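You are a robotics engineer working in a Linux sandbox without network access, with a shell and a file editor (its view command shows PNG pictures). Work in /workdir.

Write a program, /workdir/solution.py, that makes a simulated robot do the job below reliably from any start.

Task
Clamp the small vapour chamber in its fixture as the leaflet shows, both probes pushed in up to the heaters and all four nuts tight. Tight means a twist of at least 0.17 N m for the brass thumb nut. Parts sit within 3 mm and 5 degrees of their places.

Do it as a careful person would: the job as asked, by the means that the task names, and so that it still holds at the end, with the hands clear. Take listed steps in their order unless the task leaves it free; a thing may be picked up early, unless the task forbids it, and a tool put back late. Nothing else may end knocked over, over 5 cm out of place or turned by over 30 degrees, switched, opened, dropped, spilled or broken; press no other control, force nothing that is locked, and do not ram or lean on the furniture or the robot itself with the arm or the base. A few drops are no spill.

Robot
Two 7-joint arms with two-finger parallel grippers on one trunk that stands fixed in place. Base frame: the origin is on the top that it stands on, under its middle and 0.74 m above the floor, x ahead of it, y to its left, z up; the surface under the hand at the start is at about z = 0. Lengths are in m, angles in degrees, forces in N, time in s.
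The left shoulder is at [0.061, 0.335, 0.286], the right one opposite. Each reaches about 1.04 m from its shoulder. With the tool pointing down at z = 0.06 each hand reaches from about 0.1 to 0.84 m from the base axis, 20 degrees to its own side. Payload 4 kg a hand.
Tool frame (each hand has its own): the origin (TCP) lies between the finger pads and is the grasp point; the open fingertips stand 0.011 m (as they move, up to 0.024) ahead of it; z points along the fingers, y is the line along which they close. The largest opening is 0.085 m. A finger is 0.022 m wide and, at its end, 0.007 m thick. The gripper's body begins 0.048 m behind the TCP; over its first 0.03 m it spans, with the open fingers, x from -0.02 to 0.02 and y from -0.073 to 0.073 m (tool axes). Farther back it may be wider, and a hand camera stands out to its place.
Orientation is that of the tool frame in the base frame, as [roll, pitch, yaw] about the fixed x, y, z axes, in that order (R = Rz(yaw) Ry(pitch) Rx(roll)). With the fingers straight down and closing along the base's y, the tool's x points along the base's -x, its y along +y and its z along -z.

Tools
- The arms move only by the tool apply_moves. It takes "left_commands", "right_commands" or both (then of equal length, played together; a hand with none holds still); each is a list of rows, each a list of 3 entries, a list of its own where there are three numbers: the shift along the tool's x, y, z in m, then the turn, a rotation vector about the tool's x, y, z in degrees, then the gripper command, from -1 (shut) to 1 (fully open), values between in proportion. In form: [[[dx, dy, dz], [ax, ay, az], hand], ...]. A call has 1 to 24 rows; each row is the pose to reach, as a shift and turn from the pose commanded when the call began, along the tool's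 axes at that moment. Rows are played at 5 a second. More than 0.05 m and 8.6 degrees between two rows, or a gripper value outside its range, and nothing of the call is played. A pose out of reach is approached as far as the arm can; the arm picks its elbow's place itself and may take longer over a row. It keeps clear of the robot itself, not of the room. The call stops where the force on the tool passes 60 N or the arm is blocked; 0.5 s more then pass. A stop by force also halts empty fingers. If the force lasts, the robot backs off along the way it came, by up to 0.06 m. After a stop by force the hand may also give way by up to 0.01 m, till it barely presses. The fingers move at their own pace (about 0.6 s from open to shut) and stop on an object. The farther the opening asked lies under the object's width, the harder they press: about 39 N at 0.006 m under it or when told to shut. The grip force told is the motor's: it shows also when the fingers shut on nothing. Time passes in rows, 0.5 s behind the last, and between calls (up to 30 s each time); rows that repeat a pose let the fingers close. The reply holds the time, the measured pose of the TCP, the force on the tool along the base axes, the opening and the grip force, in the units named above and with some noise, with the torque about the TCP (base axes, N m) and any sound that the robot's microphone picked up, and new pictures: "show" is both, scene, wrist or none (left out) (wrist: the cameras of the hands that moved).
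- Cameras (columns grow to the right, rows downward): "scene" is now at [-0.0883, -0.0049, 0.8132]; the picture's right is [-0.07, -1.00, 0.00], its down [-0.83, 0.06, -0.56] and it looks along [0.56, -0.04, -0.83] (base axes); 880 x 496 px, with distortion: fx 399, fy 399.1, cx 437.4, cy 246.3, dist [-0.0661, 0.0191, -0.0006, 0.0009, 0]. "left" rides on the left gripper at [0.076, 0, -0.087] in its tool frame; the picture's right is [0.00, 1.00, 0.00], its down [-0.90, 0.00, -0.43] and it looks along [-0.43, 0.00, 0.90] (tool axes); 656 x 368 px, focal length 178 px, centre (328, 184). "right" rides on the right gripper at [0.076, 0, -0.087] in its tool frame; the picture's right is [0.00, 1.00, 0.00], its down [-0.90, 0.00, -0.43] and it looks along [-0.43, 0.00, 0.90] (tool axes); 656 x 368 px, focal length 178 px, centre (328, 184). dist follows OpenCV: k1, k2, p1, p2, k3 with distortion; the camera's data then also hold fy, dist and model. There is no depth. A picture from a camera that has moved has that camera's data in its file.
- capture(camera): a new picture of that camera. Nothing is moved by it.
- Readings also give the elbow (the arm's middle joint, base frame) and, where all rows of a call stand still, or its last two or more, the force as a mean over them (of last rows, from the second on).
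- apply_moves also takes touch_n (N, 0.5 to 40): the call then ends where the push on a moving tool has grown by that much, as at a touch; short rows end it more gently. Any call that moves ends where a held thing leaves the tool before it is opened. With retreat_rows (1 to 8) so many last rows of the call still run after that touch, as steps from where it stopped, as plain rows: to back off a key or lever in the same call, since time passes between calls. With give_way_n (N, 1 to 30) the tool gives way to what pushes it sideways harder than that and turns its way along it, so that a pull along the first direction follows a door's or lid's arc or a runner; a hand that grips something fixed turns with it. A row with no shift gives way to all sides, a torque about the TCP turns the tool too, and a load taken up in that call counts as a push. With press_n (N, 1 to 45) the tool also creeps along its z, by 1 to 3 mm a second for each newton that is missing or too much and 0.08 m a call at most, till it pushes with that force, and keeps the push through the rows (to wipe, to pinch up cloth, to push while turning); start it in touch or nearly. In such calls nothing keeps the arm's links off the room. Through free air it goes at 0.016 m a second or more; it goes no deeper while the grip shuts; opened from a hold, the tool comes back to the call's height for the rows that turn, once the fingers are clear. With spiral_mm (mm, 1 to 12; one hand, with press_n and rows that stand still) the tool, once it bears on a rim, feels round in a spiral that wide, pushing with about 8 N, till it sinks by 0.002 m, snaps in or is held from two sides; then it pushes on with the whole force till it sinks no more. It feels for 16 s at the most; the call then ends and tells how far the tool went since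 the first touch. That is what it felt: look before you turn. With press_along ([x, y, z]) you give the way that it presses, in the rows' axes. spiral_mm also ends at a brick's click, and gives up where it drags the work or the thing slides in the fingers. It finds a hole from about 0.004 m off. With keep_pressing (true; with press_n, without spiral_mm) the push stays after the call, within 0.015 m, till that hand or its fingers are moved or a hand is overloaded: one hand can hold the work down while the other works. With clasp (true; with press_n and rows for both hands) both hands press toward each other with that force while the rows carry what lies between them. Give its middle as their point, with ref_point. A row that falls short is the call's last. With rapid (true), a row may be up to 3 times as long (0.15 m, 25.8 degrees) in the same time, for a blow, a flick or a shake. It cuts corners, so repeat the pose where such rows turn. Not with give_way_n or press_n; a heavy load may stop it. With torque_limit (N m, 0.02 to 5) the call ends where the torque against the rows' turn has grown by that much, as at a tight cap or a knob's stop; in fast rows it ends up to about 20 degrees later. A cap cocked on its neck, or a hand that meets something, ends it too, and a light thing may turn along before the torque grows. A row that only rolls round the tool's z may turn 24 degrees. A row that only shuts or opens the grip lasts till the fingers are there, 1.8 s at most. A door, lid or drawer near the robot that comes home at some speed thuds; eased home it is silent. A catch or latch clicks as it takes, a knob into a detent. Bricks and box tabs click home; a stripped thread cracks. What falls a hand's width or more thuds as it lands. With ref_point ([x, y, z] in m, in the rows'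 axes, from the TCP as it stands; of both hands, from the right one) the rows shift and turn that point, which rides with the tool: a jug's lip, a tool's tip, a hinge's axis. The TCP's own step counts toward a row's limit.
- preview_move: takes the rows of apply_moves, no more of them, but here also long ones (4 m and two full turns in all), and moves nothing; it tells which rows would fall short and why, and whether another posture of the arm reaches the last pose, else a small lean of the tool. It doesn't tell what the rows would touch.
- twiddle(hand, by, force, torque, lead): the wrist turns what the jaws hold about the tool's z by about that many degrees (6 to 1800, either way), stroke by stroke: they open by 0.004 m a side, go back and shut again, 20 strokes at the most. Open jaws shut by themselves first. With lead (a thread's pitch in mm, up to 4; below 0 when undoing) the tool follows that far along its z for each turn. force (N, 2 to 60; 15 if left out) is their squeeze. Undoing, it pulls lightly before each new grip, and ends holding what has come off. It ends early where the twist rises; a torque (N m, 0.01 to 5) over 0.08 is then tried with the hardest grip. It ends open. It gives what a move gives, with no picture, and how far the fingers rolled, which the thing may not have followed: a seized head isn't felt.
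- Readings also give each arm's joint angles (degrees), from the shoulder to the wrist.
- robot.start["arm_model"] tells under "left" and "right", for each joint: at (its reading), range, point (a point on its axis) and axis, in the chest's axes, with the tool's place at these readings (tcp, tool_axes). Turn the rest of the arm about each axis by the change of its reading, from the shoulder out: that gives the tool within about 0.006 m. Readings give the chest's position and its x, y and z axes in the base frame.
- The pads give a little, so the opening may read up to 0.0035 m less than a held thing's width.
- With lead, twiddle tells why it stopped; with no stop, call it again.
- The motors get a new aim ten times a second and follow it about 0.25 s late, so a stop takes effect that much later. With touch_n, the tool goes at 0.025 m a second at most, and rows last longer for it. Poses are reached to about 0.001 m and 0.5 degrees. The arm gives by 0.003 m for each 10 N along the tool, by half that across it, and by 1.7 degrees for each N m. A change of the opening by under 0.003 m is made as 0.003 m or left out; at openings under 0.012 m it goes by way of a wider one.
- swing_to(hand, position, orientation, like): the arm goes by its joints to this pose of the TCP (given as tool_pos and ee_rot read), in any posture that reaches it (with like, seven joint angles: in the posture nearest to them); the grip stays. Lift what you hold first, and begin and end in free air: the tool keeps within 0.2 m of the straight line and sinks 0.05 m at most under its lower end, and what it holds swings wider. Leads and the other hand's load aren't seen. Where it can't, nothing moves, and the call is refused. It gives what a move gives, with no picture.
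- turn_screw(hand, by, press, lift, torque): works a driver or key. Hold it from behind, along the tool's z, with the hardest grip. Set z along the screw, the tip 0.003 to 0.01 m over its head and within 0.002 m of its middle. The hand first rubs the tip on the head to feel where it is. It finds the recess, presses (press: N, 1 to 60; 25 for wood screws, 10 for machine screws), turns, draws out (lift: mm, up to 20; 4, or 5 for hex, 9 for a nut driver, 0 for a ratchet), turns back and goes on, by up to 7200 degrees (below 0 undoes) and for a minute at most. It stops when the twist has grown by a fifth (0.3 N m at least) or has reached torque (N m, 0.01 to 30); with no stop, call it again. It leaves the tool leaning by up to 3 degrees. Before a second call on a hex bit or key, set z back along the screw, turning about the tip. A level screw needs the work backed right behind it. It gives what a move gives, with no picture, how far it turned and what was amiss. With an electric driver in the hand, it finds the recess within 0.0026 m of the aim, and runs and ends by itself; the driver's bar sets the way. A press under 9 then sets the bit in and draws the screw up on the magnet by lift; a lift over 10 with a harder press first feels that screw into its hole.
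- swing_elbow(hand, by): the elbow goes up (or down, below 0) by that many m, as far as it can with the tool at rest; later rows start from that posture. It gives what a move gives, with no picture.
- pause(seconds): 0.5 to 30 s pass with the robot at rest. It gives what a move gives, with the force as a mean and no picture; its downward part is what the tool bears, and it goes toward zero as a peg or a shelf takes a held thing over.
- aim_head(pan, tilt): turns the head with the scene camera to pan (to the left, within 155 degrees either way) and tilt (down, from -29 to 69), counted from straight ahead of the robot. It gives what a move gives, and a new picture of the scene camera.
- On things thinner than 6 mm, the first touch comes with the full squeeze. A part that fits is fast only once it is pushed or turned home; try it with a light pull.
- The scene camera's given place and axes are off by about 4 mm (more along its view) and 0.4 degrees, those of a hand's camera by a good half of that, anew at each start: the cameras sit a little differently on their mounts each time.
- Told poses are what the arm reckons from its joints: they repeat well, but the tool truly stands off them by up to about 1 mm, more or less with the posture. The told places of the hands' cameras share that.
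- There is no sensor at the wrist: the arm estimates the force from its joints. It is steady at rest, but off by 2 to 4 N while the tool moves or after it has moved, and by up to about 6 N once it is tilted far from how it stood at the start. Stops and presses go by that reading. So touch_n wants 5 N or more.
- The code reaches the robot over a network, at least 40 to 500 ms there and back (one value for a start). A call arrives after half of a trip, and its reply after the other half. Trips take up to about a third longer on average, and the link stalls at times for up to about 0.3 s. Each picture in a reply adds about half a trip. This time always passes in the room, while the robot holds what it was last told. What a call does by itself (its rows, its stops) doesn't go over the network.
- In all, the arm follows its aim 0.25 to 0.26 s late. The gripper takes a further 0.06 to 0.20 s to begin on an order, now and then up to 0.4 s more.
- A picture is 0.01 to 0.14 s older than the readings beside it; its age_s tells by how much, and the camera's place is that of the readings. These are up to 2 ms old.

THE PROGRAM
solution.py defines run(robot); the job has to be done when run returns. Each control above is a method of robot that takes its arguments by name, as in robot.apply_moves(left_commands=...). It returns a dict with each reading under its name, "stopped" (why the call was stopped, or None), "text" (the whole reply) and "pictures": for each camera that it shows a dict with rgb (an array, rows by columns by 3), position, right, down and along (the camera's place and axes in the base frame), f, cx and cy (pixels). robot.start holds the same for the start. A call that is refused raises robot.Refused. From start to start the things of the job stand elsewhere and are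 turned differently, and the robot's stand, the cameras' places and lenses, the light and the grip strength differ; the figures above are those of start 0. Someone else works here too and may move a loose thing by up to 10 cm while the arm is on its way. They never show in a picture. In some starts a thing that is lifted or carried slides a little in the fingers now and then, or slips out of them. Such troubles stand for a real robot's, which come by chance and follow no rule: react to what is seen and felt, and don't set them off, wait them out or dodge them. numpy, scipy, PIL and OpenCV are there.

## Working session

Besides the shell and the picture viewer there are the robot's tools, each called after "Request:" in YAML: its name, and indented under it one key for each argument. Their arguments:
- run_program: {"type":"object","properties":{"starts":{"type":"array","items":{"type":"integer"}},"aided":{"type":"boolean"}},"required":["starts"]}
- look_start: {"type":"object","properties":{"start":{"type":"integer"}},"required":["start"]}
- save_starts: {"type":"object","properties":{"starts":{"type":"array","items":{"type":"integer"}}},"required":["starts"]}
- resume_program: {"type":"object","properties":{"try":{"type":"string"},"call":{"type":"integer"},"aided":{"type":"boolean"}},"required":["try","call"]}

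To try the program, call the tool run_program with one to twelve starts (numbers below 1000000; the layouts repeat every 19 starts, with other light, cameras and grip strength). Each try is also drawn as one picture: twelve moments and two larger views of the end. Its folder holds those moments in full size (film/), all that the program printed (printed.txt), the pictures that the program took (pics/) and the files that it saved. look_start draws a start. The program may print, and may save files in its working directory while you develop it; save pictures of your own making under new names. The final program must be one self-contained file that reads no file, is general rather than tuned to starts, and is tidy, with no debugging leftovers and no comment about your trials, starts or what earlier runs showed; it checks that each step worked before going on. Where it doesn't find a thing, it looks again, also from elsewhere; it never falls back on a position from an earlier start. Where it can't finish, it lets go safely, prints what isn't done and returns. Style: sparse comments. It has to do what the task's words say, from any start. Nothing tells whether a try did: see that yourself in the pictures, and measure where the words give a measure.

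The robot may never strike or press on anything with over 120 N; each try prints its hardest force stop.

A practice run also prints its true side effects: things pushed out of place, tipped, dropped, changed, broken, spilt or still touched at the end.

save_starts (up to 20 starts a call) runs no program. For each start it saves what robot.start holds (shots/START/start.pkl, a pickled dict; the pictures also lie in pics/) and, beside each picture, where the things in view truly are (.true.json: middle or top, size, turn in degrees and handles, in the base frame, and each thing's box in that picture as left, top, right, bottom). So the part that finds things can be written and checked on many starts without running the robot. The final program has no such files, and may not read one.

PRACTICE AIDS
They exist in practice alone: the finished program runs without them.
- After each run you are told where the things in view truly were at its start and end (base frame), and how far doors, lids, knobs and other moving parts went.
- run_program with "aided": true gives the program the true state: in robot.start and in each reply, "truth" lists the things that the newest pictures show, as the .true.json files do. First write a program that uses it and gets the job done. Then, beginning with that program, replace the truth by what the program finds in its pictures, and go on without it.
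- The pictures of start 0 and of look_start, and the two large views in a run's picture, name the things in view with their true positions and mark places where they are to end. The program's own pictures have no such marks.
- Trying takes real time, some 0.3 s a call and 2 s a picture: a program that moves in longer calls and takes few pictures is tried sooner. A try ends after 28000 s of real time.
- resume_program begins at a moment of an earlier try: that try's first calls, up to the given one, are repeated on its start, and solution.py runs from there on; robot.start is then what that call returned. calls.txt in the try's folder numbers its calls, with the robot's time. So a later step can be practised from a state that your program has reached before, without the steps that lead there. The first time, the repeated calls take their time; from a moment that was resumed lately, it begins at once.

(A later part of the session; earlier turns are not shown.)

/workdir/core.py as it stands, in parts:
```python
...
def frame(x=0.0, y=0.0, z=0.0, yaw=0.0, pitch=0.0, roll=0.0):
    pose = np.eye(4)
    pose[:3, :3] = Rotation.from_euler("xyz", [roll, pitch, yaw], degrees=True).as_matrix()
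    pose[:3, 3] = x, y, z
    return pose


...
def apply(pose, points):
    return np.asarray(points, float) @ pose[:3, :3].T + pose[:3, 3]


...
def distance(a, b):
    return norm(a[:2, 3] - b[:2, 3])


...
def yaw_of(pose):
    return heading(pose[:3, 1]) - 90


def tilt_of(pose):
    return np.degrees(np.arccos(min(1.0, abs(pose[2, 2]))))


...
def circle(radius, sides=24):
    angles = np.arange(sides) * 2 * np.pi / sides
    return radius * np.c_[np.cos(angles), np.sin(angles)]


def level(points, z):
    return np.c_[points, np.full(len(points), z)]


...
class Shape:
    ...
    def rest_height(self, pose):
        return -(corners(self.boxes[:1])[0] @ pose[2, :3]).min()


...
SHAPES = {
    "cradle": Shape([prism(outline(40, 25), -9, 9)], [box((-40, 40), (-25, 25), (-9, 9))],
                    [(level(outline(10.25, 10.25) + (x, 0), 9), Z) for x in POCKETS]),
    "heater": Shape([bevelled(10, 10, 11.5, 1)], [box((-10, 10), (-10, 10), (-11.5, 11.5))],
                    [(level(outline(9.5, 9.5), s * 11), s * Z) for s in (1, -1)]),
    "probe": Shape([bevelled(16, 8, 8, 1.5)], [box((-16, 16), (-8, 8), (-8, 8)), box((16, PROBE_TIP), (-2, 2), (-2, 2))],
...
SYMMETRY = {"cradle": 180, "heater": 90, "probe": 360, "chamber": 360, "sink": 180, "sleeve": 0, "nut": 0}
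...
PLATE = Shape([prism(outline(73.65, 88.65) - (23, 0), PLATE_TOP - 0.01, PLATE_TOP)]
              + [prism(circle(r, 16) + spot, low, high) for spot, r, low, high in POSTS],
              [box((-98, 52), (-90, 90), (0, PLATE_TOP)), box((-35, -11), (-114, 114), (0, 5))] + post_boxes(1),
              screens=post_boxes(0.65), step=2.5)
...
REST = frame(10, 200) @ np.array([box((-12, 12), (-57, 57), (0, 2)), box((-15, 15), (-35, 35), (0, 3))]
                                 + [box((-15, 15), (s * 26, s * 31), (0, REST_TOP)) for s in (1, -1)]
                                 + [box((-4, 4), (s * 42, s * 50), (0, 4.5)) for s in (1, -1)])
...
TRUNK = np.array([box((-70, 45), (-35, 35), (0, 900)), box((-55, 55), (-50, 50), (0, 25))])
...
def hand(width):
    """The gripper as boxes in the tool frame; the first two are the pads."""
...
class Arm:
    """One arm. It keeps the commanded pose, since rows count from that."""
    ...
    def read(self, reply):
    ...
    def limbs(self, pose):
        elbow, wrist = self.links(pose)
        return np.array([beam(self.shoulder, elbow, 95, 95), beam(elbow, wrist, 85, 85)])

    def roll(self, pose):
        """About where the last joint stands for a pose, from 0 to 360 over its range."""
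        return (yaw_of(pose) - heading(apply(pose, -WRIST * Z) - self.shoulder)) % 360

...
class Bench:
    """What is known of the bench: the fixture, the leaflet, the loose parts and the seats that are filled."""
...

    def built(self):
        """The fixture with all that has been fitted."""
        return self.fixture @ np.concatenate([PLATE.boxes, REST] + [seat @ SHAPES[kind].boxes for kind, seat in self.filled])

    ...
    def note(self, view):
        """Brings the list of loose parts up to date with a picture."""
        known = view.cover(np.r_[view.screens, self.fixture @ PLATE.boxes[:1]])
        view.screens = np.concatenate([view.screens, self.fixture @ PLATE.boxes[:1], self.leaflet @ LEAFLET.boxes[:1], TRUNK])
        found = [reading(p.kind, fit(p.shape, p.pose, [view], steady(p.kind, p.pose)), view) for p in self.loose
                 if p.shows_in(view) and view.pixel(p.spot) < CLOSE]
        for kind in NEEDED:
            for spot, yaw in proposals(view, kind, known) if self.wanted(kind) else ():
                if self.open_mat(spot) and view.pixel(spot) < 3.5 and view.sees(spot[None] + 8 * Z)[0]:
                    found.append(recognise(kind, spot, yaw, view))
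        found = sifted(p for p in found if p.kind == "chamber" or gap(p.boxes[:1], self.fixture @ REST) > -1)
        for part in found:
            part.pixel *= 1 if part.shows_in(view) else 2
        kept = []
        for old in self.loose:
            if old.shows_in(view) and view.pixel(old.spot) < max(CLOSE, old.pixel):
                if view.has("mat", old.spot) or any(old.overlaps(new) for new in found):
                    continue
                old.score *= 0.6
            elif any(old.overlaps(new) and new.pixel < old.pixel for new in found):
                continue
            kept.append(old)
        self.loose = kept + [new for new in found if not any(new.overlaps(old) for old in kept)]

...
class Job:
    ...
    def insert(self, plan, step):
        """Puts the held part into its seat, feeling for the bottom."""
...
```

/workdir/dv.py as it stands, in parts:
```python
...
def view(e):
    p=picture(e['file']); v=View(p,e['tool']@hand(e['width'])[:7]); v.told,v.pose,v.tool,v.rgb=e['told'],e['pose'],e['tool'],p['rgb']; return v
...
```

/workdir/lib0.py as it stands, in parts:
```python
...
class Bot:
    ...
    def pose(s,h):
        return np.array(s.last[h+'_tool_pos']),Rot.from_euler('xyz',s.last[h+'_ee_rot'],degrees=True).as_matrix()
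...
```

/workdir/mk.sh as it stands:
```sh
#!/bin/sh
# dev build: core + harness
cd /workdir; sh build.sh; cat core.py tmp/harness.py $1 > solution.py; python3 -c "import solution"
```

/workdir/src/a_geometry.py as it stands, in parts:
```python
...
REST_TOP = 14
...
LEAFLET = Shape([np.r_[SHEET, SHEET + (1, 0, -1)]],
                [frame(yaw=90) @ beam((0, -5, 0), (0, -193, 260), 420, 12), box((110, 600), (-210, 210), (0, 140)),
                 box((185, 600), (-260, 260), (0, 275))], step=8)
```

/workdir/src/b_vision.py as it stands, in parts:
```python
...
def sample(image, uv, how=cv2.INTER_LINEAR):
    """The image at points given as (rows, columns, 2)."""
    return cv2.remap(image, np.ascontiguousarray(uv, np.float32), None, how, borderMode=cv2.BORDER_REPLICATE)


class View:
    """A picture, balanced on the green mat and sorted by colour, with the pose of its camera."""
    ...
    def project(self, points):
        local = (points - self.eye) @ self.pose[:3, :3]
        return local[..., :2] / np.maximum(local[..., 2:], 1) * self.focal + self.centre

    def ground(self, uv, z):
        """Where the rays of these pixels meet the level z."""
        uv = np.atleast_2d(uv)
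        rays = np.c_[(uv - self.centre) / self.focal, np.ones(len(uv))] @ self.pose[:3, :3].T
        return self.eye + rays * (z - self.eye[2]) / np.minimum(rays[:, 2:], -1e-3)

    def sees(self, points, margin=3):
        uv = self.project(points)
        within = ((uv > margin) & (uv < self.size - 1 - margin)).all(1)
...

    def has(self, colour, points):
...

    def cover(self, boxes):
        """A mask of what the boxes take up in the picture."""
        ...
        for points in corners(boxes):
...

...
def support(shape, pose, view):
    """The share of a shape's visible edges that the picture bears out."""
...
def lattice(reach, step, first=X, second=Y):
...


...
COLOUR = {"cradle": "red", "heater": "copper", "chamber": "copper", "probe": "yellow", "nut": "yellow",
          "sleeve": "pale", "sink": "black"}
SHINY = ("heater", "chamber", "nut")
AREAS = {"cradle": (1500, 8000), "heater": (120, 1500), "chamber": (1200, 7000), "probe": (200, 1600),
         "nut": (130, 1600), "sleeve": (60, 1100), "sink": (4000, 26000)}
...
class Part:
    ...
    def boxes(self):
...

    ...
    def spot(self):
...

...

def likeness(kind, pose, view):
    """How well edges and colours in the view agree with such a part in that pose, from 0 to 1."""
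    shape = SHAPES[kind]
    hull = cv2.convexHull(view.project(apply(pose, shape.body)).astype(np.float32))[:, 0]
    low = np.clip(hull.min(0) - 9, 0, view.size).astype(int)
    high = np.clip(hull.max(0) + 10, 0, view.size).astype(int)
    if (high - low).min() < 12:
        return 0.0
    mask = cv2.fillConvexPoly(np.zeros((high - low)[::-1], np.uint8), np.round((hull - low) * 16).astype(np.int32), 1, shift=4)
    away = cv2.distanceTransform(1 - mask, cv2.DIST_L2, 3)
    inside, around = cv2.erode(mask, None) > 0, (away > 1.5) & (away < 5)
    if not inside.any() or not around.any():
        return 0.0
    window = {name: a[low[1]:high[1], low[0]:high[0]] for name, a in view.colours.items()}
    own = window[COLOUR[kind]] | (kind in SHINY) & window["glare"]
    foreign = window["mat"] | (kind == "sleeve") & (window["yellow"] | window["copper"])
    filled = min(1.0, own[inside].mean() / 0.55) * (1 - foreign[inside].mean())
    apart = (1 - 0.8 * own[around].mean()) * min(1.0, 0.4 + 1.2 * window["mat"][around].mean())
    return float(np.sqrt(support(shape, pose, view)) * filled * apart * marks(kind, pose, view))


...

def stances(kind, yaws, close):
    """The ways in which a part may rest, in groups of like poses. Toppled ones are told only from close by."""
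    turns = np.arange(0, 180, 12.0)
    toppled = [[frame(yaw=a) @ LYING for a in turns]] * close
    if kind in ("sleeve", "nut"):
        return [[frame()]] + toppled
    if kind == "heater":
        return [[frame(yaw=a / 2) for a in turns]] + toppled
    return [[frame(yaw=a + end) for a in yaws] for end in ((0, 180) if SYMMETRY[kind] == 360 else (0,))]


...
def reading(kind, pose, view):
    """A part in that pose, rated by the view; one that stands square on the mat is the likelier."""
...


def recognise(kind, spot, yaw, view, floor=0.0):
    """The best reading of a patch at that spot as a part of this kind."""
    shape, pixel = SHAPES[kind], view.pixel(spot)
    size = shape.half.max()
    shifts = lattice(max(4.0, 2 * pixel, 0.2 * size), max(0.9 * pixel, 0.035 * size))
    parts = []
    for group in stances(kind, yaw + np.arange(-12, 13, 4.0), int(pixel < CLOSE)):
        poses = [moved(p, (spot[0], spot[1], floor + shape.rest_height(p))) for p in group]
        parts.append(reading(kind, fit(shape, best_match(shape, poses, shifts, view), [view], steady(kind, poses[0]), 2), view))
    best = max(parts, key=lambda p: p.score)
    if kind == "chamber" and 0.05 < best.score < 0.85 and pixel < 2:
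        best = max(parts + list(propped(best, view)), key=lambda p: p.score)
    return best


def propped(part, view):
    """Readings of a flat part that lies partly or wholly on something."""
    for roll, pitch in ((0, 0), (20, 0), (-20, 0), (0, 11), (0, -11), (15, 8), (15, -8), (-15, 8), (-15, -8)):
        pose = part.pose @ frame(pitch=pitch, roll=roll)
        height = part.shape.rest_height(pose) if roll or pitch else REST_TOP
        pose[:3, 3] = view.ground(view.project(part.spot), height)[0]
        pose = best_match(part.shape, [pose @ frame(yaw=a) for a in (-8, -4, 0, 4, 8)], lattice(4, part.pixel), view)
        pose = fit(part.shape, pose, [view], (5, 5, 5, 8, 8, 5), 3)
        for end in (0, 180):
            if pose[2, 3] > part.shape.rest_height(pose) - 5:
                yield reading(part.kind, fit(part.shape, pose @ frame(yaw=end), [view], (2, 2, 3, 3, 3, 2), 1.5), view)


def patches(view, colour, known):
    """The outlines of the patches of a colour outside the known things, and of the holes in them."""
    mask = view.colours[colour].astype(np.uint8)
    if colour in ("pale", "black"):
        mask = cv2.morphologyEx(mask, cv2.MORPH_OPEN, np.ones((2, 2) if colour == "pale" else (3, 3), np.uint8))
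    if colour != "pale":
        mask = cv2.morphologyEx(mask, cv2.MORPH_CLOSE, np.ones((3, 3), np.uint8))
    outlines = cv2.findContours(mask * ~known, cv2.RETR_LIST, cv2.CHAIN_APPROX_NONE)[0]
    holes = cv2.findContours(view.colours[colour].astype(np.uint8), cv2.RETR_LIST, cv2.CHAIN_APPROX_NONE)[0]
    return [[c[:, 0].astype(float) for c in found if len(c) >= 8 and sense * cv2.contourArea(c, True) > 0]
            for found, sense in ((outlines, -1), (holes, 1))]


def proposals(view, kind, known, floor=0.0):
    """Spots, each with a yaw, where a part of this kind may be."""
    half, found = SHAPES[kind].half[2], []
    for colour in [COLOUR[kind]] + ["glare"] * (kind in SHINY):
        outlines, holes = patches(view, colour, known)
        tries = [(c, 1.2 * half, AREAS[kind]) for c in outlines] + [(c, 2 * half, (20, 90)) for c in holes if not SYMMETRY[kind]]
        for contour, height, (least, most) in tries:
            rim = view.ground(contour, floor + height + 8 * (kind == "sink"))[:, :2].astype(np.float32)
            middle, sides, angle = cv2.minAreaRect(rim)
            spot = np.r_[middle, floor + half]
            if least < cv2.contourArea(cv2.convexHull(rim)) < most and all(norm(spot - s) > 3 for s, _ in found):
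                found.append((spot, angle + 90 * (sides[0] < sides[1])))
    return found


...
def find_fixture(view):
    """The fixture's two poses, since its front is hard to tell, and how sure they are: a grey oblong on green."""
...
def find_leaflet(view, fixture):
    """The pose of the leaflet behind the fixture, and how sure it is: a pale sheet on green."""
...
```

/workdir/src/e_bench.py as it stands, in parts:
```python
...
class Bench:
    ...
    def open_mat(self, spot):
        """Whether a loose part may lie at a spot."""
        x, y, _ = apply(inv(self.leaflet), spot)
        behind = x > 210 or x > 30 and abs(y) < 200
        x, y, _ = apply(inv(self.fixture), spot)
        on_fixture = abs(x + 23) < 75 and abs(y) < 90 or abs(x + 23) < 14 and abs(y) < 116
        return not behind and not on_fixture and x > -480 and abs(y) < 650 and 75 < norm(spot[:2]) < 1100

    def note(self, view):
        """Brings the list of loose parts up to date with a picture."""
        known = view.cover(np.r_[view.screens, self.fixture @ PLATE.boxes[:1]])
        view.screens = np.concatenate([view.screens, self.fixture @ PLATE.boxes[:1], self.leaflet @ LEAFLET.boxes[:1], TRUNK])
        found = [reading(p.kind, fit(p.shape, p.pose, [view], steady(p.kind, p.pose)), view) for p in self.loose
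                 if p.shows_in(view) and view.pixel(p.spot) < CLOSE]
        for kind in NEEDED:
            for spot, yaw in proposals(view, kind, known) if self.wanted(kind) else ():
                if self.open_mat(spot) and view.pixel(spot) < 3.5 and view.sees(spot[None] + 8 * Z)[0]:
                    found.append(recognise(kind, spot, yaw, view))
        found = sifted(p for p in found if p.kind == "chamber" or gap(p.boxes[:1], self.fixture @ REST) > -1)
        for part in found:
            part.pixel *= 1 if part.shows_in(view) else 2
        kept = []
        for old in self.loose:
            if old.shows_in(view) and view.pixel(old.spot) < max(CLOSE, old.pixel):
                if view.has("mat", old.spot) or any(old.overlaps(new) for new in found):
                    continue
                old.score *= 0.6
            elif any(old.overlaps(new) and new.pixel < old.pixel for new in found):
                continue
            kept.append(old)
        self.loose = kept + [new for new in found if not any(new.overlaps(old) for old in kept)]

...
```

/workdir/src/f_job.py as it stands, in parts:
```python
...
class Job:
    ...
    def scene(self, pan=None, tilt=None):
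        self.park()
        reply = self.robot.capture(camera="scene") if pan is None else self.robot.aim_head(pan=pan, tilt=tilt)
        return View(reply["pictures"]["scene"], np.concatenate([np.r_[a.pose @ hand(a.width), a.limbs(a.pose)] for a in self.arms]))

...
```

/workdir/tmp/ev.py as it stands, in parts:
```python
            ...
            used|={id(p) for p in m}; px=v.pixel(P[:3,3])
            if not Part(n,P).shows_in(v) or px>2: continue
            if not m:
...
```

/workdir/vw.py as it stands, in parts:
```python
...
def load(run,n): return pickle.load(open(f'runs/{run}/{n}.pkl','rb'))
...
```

View /workdir/tmp/a.png

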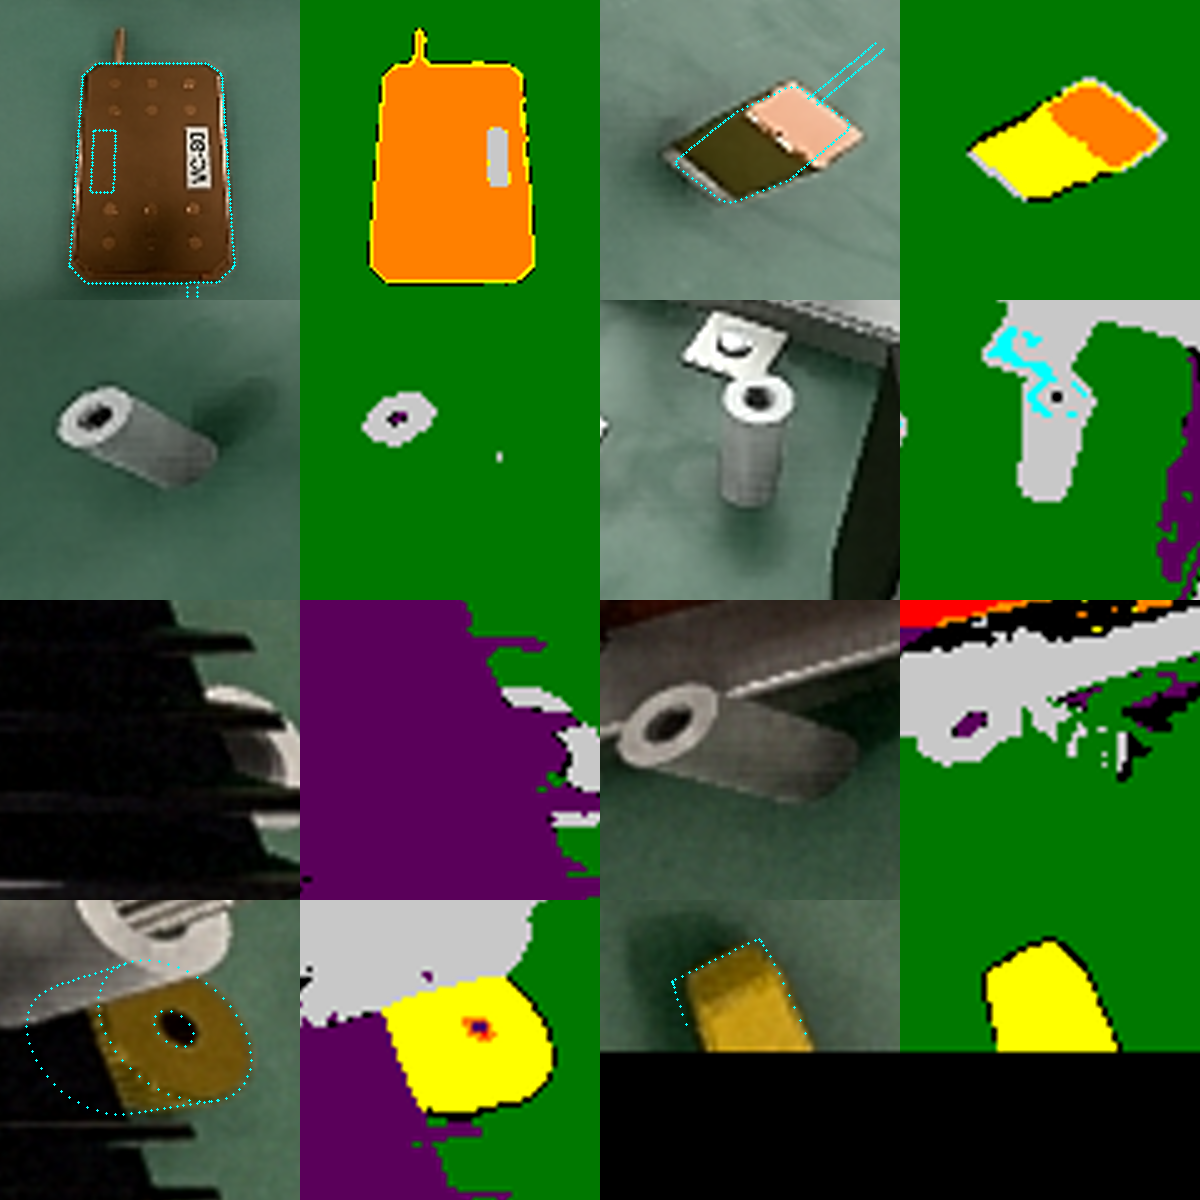

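```bash
cd /workdir && python3 - <<'E'
p='src/b_vision.py'; s=open(p).read()
a=s.index('def likeness'); b=s.index('def stances')
s=s[:a]+'''def upper_face(kind, pose):
    """Points on the side of a part that looks up. Its other sides may mirror the mat."""
    half = SHAPES[kind].half
    up = np.abs(pose[2, :3]).argmax()
    if not SYMMETRY[kind] and up == 2:
        return apply(pose, level(circle(0.72 * half[0], 16), half[2] * np.sign(pose[2, 2])))
    if not SYMMETRY[kind]:
        return apply(pose, np.outer(np.linspace(-0.8, 0.8, 9), half * Z)) + half[0] * Z
    first, second = np.delete(np.diag(half), up, 0)
    return apply(pose, lattice(0.7, 0.35, first, second) + np.diag(half)[up] * np.sign(pose[2, up]))


def surroundings(kind, pose, view):
    """Pixels just outside the outline of a part."""
    hull = cv2.convexHull(view.project(apply(pose, SHAPES[kind].body)).astype(np.float32))[:, 0]
    rim = np.concatenate([np.linspace(a, b, 2 + int(norm(b - a) / 2))[1:] for a, b in zip(hull, np.roll(hull, 1, 0))])
    outward = rim - rim.mean(0)
    uv = np.clip(np.round(rim + 3.5 * outward / (norm(outward, axis=1, keepdims=True) + 1e-9)), 0, view.size - 1).astype(int)
    return uv[:, 1], uv[:, 0]


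def coloured(kind, points, view):
    own = view.has(COLOUR[kind], points) | (kind in SHINY) & view.has("glare", points)
    return min(1.0, (own & view.sees(points)).mean() / 0.75)


def marks(kind, pose, view):
    """Tells like parts apart by their bore, and the chamber's ends by its label and tube."""
    if kind == "chamber":
        label = apply(pose, lattice(1, 0.5, 9 * X, 2.5 * Y) + (0, -16, 2))
        tube = apply(pose, [(x, 12, 0) for x in range(44, 54, 2)])
        return 0.4 + 0.4 * min(1.0, 2 * view.has("pale", label).mean()) + 0.2 * (1 - view.has("mat", tube).mean())
    if kind in ("cradle", "sink") or tilt_of(pose) > 45:
        return 1.0
    spots = pose[:3, 3] + level(np.r_[[(0, 0)], circle(5.8, 8)], SHAPES[kind].half[2])
    light = sample(view.value, view.project(spots)[None])[0]
    bore = np.clip((1 - light[0] / (np.median(light[1:]) + 1)) / 0.25, 0, 1)
    return 1 - 0.5 * bore if SYMMETRY[kind] else 0.6 + 0.4 * bore


def likeness(kind, pose, view):
    """How well edges and colours in the view agree with such a part in that pose, from 0 to 1."""
    shape, around = SHAPES[kind], surroundings(kind, pose, view)
    shown = view.sees(apply(pose, shape.body), 0).mean()
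    apart = (1 - 0.8 * view.colours[COLOUR[kind]][around].mean()) * min(1.0, 0.5 + view.colours["mat"][around].mean())
    return float(np.sqrt(support(shape, pose, view) * shown) * coloured(kind, upper_face(kind, pose), view)
                 * apart * marks(kind, pose, view))


'''+s[b:]
s=s.replace("if len(c) >= 8 and sense","if len(c) >= 4 and sense")
s=s.replace('''        tries = [(c, 1.2 * half, AREAS[kind]) for c in outlines] + [(c, 2 * half, (20, 90)) for c in holes if not SYMMETRY[kind]]
''','''        tries = [(c, share * half, AREAS[kind]) for c in outlines for share in (1.1, 2)]
        tries += [(c, 2 * half, (6, 90)) for c in holes if not SYMMETRY[kind]]
''')
s=s.replace('''            rim = view.ground(contour, floor + height + 8 * (kind == "sink"))''','''            rim = view.ground(contour, floor + height)''')
s=s.replace('''all(norm(spot - s) > 3 for s, _ in found)''','''all(norm(spot - s) > apart for s, _ in found)''')
s=s.replace('''    half, found = SHAPES[kind].half[2], []
''','''    half, apart, found = SHAPES[kind].half[2], max(4.0, 0.2 * SHAPES[kind].half.max()), []
''')
s=s.replace('''    if kind == "chamber" and 0.05 < best.score < 0.85 and pixel < 2:''','''    if kind == "chamber" and 0.1 < best.score < 0.85 and pixel < 2:''')
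s=s.replace("if pose[2, 3] > part.shape.rest_height(pose) - 5:","if pose[2, 3] > max(5, part.shape.rest_height(pose) - 5):")
s=s.replace('''                yield reading(part.kind''','''                yield reading(part.kind''')
open(p,'w').write(s)
p='src/e_bench.py'; s=open(p).read()
s=s.replace("known = view.cover(np.r_[view.screens, self.fixture @ PLATE.boxes[:1]])","known = view.cover(np.r_[view.screens, self.fixture @ PLATE.boxes[:2], self.fixture @ REST[:1]])")
s=s.replace("[view.screens, self.fixture @ PLATE.boxes[:1], self.leaflet","[view.screens, self.built(False), self.leaflet")
s=s.replace('''    def built(self):
        """The fixture with all that has been fitted."""
        return self.fixture @ np.concatenate([PLATE.boxes, REST] + [seat @ SHAPES[kind].boxes for kind, seat in self.filled])''','''    def built(self, whole=True):
        """The fixture with all that has been fitted, or only the bulk of it."""
        base = [PLATE.boxes, REST] if whole else [PLATE.boxes[:1]]
        return self.fixture @ np.concatenate(base + [seat @ SHAPES[kind].boxes for kind, seat in self.filled])''')
s=s.replace("for spot, yaw in proposals(view, kind, known) if","for spot, yaw in proposals(view, kind, known & (COLOUR[kind] in (\"pale\", \"black\"))) if")
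s=s.replace("view.sees(spot[None] + 8 * Z)[0]","view.sees(spot[None] * (1, 1, 2))[0]")
open(p,'w').write(s)
E
sed -i 's/if not Part(n,P).shows_in(v) or px>2/if not Part(n,P).shows_in(v) or px>2/' tmp/ev.py; sh mk.sh; python3 tmp/ev.py 014_start2 014_start6 2>&1 | cut -c1-200 | tail -50
cat > tmp/det.py <<'E'
import sys; sys.path.insert(0,'/workdir')
from core import *
import pickle,json,time
np.set_printoptions(precision=1,suppress=True,linewidth=200)
def truth(i):
    T={}
    for c in 'scene','left','right':
        for t in json.load(open(f'/workdir/shots/{i}/pics/000_{c}.true.json'))['things']: T[(t['name'],tuple(t['centre']))]=t
    out=[]
    for t in T.values():
        n=t['name'].split()[-1]; P=frame(*np.array(t['centre'])*1e3,t['yaw'])
        if n=='probe': P=P@frame(yaw=90,y=-24)
        if n=='chamber': P=P@frame(-7)
        out.append((n,P,t))
    return out
class R: pass
if __name__=='__main__':
  for i in map(int,sys.argv[1:]):
    d=pickle.load(open(f'/workdir/shots/{i}/start.pkl','rb')); t0=time.time(); r=R(); r.start=d
    arms=[Arm(r,s) for s in ('left','right')]
    v=View(d['pictures']['scene'],np.concatenate([np.r_[a.pose @ hand(a.width), a.limbs(a.pose)] for a in arms])); Fs,s=find_fixture(v); Ls=[find_leaflet(v,F) for F in Fs]; t1=time.time()
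    k=int(Ls[1][1]>Ls[0][1]); F=Fs[k]; L=Ls[k][0]
    T=truth(i); lt=[P for n,P,t in T if n=='leaflet'][0]@frame(0,-96.5,-133,yaw=90)
    b=Bench(F,L); b.note(v); parts=b.loose
    line=f'{i} {s:.2f} L {Ls[k][1]:.2f}/{Ls[1-k][1]:.2f} err {(inv(lt)@L)[:2,3].round()} {yaw_of(inv(lt)@L):.0f} t {t1-t0:.1f} {time.time()-t1:.1f}'
    used=set(); lo=1
    for n,P,t in T:
        if n=='leaflet': continue
        m=[p for p in parts if p.kind==n and distance(p.pose,P)<25]
        if not m: line+=f' -{n}'; continue
        used.add(id(m[0])); lo=min(lo,m[0].score)
    line+=''.join(f' +{p.kind}{p.spot[:2].round()}{p.score:.1f}' for p in parts if id(p) not in used)
    print(line,flush=True)
E
python3 tmp/det.py $(seq 0 18) | cut -c1-220
```

```text
014_start2 35  tilt:chamber12/0,z14/2
014_start2 182  FP sleeve[ 375. -113.]s0.49p1.1
014_start2 views 19 t/view 0.69
014_start6 23  FP heater[ 474. -569.]s0.64p1.8
014_start6 39  FP nut[ 387. -134.]s0.55p1.2 FP probe[ 393. -160.]s0.52p1.2
014_start6 73  MISS heater[272. 401.]p0.7
014_start6 97  FP probe[ 210. -127.]s0.67p1.9
014_start6 views 35 t/view 0.57
('chamber', np.False_) 3 miss 0 score pct [0.75 0.76 0.78] err [1.71 2.23]
('chamber', np.True_) 9 miss 0 score pct [0.56 0.77 0.81] err [1.09 6.07]
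('cradle', np.True_) 5 miss 0 score pct [0.85 0.94 0.97] err [0.64 1.37]
('heater', np.False_) 2 miss 0 score pct [0.91 0.91 0.92] err [0.93 0.98]
('heater', np.True_) 7 miss 1 score pct [0.26 0.88 0.89] err [0.49 1.24]
('nut', np.False_) 25 miss 1 score pct [0.82 0.85 0.86] err [1.65 3.39]
('nut', np.True_) 35 miss 0 score pct [0.77 0.8  0.82] err [1.85 2.94]
('probe', np.False_) 4 miss 0 score pct [0.89 0.89 0.9 ] err [2.73 3.99]
('probe', np.True_) 8 miss 0 score pct [0.85 0.86 0.88] err [1.46 3.47]
('sink', np.False_) 1 miss 0 score pct [0.63 0.63 0.63] err [5.03 5.03]
('sink', np.True_) 5 miss 0 score pct [0.73 0.76 0.78] err [1.72 2.97]
('sleeve', np.False_) 15 miss 1 score pct [0.52 0.83 0.88] err [1.31 2.84]
('sleeve', np.True_) 44 miss 0 score pct [0.72 0.81 0.93] err [1.16 3.47]
0 0.94 L 0.56/0.26 err [-8.  8.] 0 t 1.6 0.1 -cradle -heater -probe -heater -probe -chamber -sink -sleeve -sleeve -sleeve -sleeve -nut -nut -nut -nut
1 0.94 L 0.50/0.27 err [-5. 15.] 0 t 1.4 0.2 -cradle -heater -probe -heater -probe -chamber -sink -sleeve -sleeve -sleeve -nut -nut -nut +sink[-129. -308.]0.4 +probe[ -52. -423.]0.4
2 0.93 L 0.80/0.32 err [-8. -0.] 1 t 1.5 0.3 -cradle -heater -probe -heater -probe -chamber -sink -sleeve -sleeve -sleeve -nut -nut -nut -nut
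3 0.85 L 0.91/0.37 err [-10.  -7.] 0 t 1.3 1.7 -cradle -heater -heater -probe -chamber -sink -sleeve -sleeve -sleeve -sleeve -nut -nut +sleeve[-141. -580.]0.3 +sleeve[-140. -481.]0.3
4 0.92 L 0.95/0.29 err [2. 2.] 0 t 1.5 0.2 -cradle -heater -probe -heater -probe -chamber -sink -sleeve -sleeve -sleeve -sleeve -nut -nut -nut -nut
5 0.91 L 0.95/0.35 err [-0.  2.] -0 t 1.4 0.2 -cradle -heater -probe -heater -probe -chamber -sink -sleeve -sleeve -sleeve -sleeve -nut -nut -nut -nut +sleeve[-131.  225.]0.4 +sleeve[-131.  285.]0.4 +sleeve[-132. -154.]0
6 0.90 L 0.88/0.30 err [ 2. -3.] -0 t 1.6 0.2 -cradle -heater -probe -heater -probe -chamber -sink -sleeve -sleeve -sleeve -sleeve -nut -nut -nut -nut
7 0.89 L 0.81/0.37 err [-3.  1.] 1 t 1.6 0.1 -cradle -heater -probe -heater -probe -chamber -sink -sleeve -sleeve -sleeve -sleeve -nut -nut -nut -nut
8 0.93 L 0.81/0.31 err [-2.  2.] -0 t 1.4 0.2 -cradle -heater -probe -heater -probe -chamber -sink -sleeve -sleeve -sleeve -sleeve -nut -nut -nut -nut +sink[478. 620.]0.4
9 0.91 L 0.52/0.27 err [ 5. 25.] -0 t 1.5 0.1 -cradle -heater -probe -heater -probe -chamber -sink -sleeve -sleeve -sleeve -sleeve -nut -nut -nut -nut
10 0.90 L 0.86/0.35 err [ 5. -4.] 0 t 1.4 0.3 -cradle -heater -probe -heater -probe -chamber -sink -sleeve -sleeve -sleeve -sleeve -nut -nut -nut -nut
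11 0.92 L 0.88/0.30 err [ 7. -3.] 0 t 1.5 0.2 -cradle -heater -probe -heater -probe -chamber -sink -sleeve -nut -nut -nut
12 0.94 L 0.61/0.28 err [13. 20.] -0 t 1.5 0.1 -cradle -heater -probe -heater -probe -chamber -sink -sleeve -sleeve -sleeve -sleeve -nut -nut -nut -nut
13 0.93 L 0.58/0.27 err [  7. -17.] 1 t 1.4 0.1 -cradle -heater -probe -heater -probe -chamber -sleeve -sleeve -sleeve -nut -nut -nut -nut
14 0.90 L 0.67/0.33 err [2. 2.] -0 t 1.5 0.3 -cradle -heater -probe -heater -probe -chamber -sink -sleeve -sleeve -sleeve -sleeve -nut -nut -nut -nut +sleeve[270. 472.]0.4
15 0.93 L 0.76/0.35 err [ 9. -1.] 0 t 1.5 0.2 -cradle -heater -probe -heater -probe -chamber -sink -sleeve -sleeve -sleeve -sleeve -nut -nut -nut -nut
16 0.91 L 0.75/0.29 err [-5.  8.] 0 t 1.5 1.1 -cradle -probe -heater -probe -chamber -sink -sleeve -sleeve -sleeve -sleeve -nut -nut -nut -nut
17 0.86 L 0.90/0.33 err [-8. -2.] -1 t 1.5 0.5 -cradle -heater -probe -heater -probe -chamber -sink -sleeve -sleeve -sleeve -nut -nut -nut +sink[  89. -723.]0.3
18 0.93 L 0.81/0.34 err [ 6. -4.] 0 t 1.5 0.5 -cradle -heater -heater -probe -chamber -sink -sleeve -nut -nut +probe[ 177. -396.]0.7
```

```bash
cd /workdir && python3 - <<'E'
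p='src/b_vision.py'; s=open(p).read()
s=s.replace('''        for end in (0, 180):
            if pose[2, 3] > max(5, part.shape.rest_height(pose) - 5):
                yield''','''        lowest = pose[2, 3] - part.shape.rest_height(pose)
        if abs(lowest) < 3.5 and tilt_of(pose) > 4 or abs(lowest - REST_TOP) < 5 and tilt_of(pose) < 5:
            for end in (0, 180):
                yield''')
open(p,'w').write(s)
p='src/e_bench.py'; s=open(p).read()
s=s.replace(", self.leaflet @ LEAFLET.boxes[:1], TRUNK])",", self.leaflet @ LEAFLET.boxes[:1]])")
s=s.replace("and 75 < norm(spot[:2]) < 1100","and 75 < norm(spot[:2]) < 1100 and spot[0] > -20")
open(p,'w').write(s)
p='src/f_job.py'; s=open(p).read()
s=s.replace("np.concatenate([np.r_[a.pose @ hand(a.width), a.limbs(a.pose)] for a in self.arms])","np.concatenate([arm.pose @ hand(arm.width) for arm in self.arms])")
open(p,'w').write(s)
E
sed -i 's/np.r_\[a.pose @ hand(a.width), a.limbs(a.pose)\]/a.pose @ hand(a.width)/' tmp/det.py; sh mk.sh; python3 tmp/det.py $(seq 0 18) | cut -c1-220
```

```text
0 0.94 L 0.56/0.26 err [-8.  8.] 0 t 1.5 0.5
1 0.94 L 0.50/0.27 err [-5. 15.] 0 t 1.3 0.7
2 0.93 L 0.80/0.32 err [-8. -0.] 1 t 1.4 0.7 -heater +sleeve[251. 405.]0.4 +sleeve[ 702. -375.]0.3
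3 0.85 L 0.91/0.37 err [-10.  -7.] 0 t 1.4 2.0 +sleeve[ 639. -439.]0.3 +sleeve[ 639. -546.]0.3
4 0.92 L 0.95/0.29 err [2. 2.] 0 t 1.4 0.5 -heater -heater -nut +probe[475. -68.]0.7 +probe[479. 159.]0.6 +sleeve[345. 471.]0.4
5 0.91 L 0.95/0.35 err [-0.  2.] -0 t 1.2 0.6 +sink[379. 545.]0.4
6 0.90 L 0.88/0.30 err [ 2. -3.] -0 t 1.4 0.6 -heater +sleeve[275. 398.]0.4 +sleeve[ 708. -342.]0.3 +sleeve[ 709. -401.]0.3
7 0.89 L 0.81/0.37 err [-3.  1.] 1 t 1.3 0.7 +probe[ 633. -697.]0.5 +sleeve[657. 197.]0.3
8 0.93 L 0.81/0.31 err [-2.  2.] -0 t 1.4 0.6 +probe[ 299. -593.]0.5 +sink[478. 620.]0.4 +sleeve[ 634. -569.]0.4 +sleeve[ 693. -548.]0.3
9 0.91 L 0.52/0.27 err [ 5. 25.] -0 t 1.4 0.7 +sleeve[976. 204.]0.4
10 0.90 L 0.86/0.35 err [ 5. -4.] 0 t 1.3 0.6
11 0.92 L 0.88/0.30 err [ 7. -3.] 0 t 1.4 0.6
12 0.94 L 0.61/0.28 err [13. 20.] -0 t 1.3 0.6 +probe[ 205. -436.]0.3
13 0.93 L 0.58/0.27 err [  7. -17.] 1 t 1.5 0.6 -nut -nut +probe[ 869. -117.]0.6 +probe[235. 426.]0.5
14 0.90 L 0.67/0.33 err [2. 2.] -0 t 1.4 0.8 -cradle -heater +sleeve[270. 472.]0.4
15 0.93 L 0.76/0.35 err [ 9. -1.] 0 t 1.5 0.7 -cradle +probe[ 314. -589.]0.6 +probe[ 656. -589.]0.5
16 0.91 L 0.75/0.29 err [-5.  8.] 0 t 1.6 1.5 -cradle +chamber[188.  41.]0.4
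17 0.86 L 0.90/0.33 err [-8. -2.] -1 t 1.5 0.7 +sink[396. 544.]0.4 +sink[  89. -723.]0.4 +sleeve[706. 410.]0.4
18 0.93 L 0.81/0.34 err [ 6. -4.] 0 t 1.6 0.9
```

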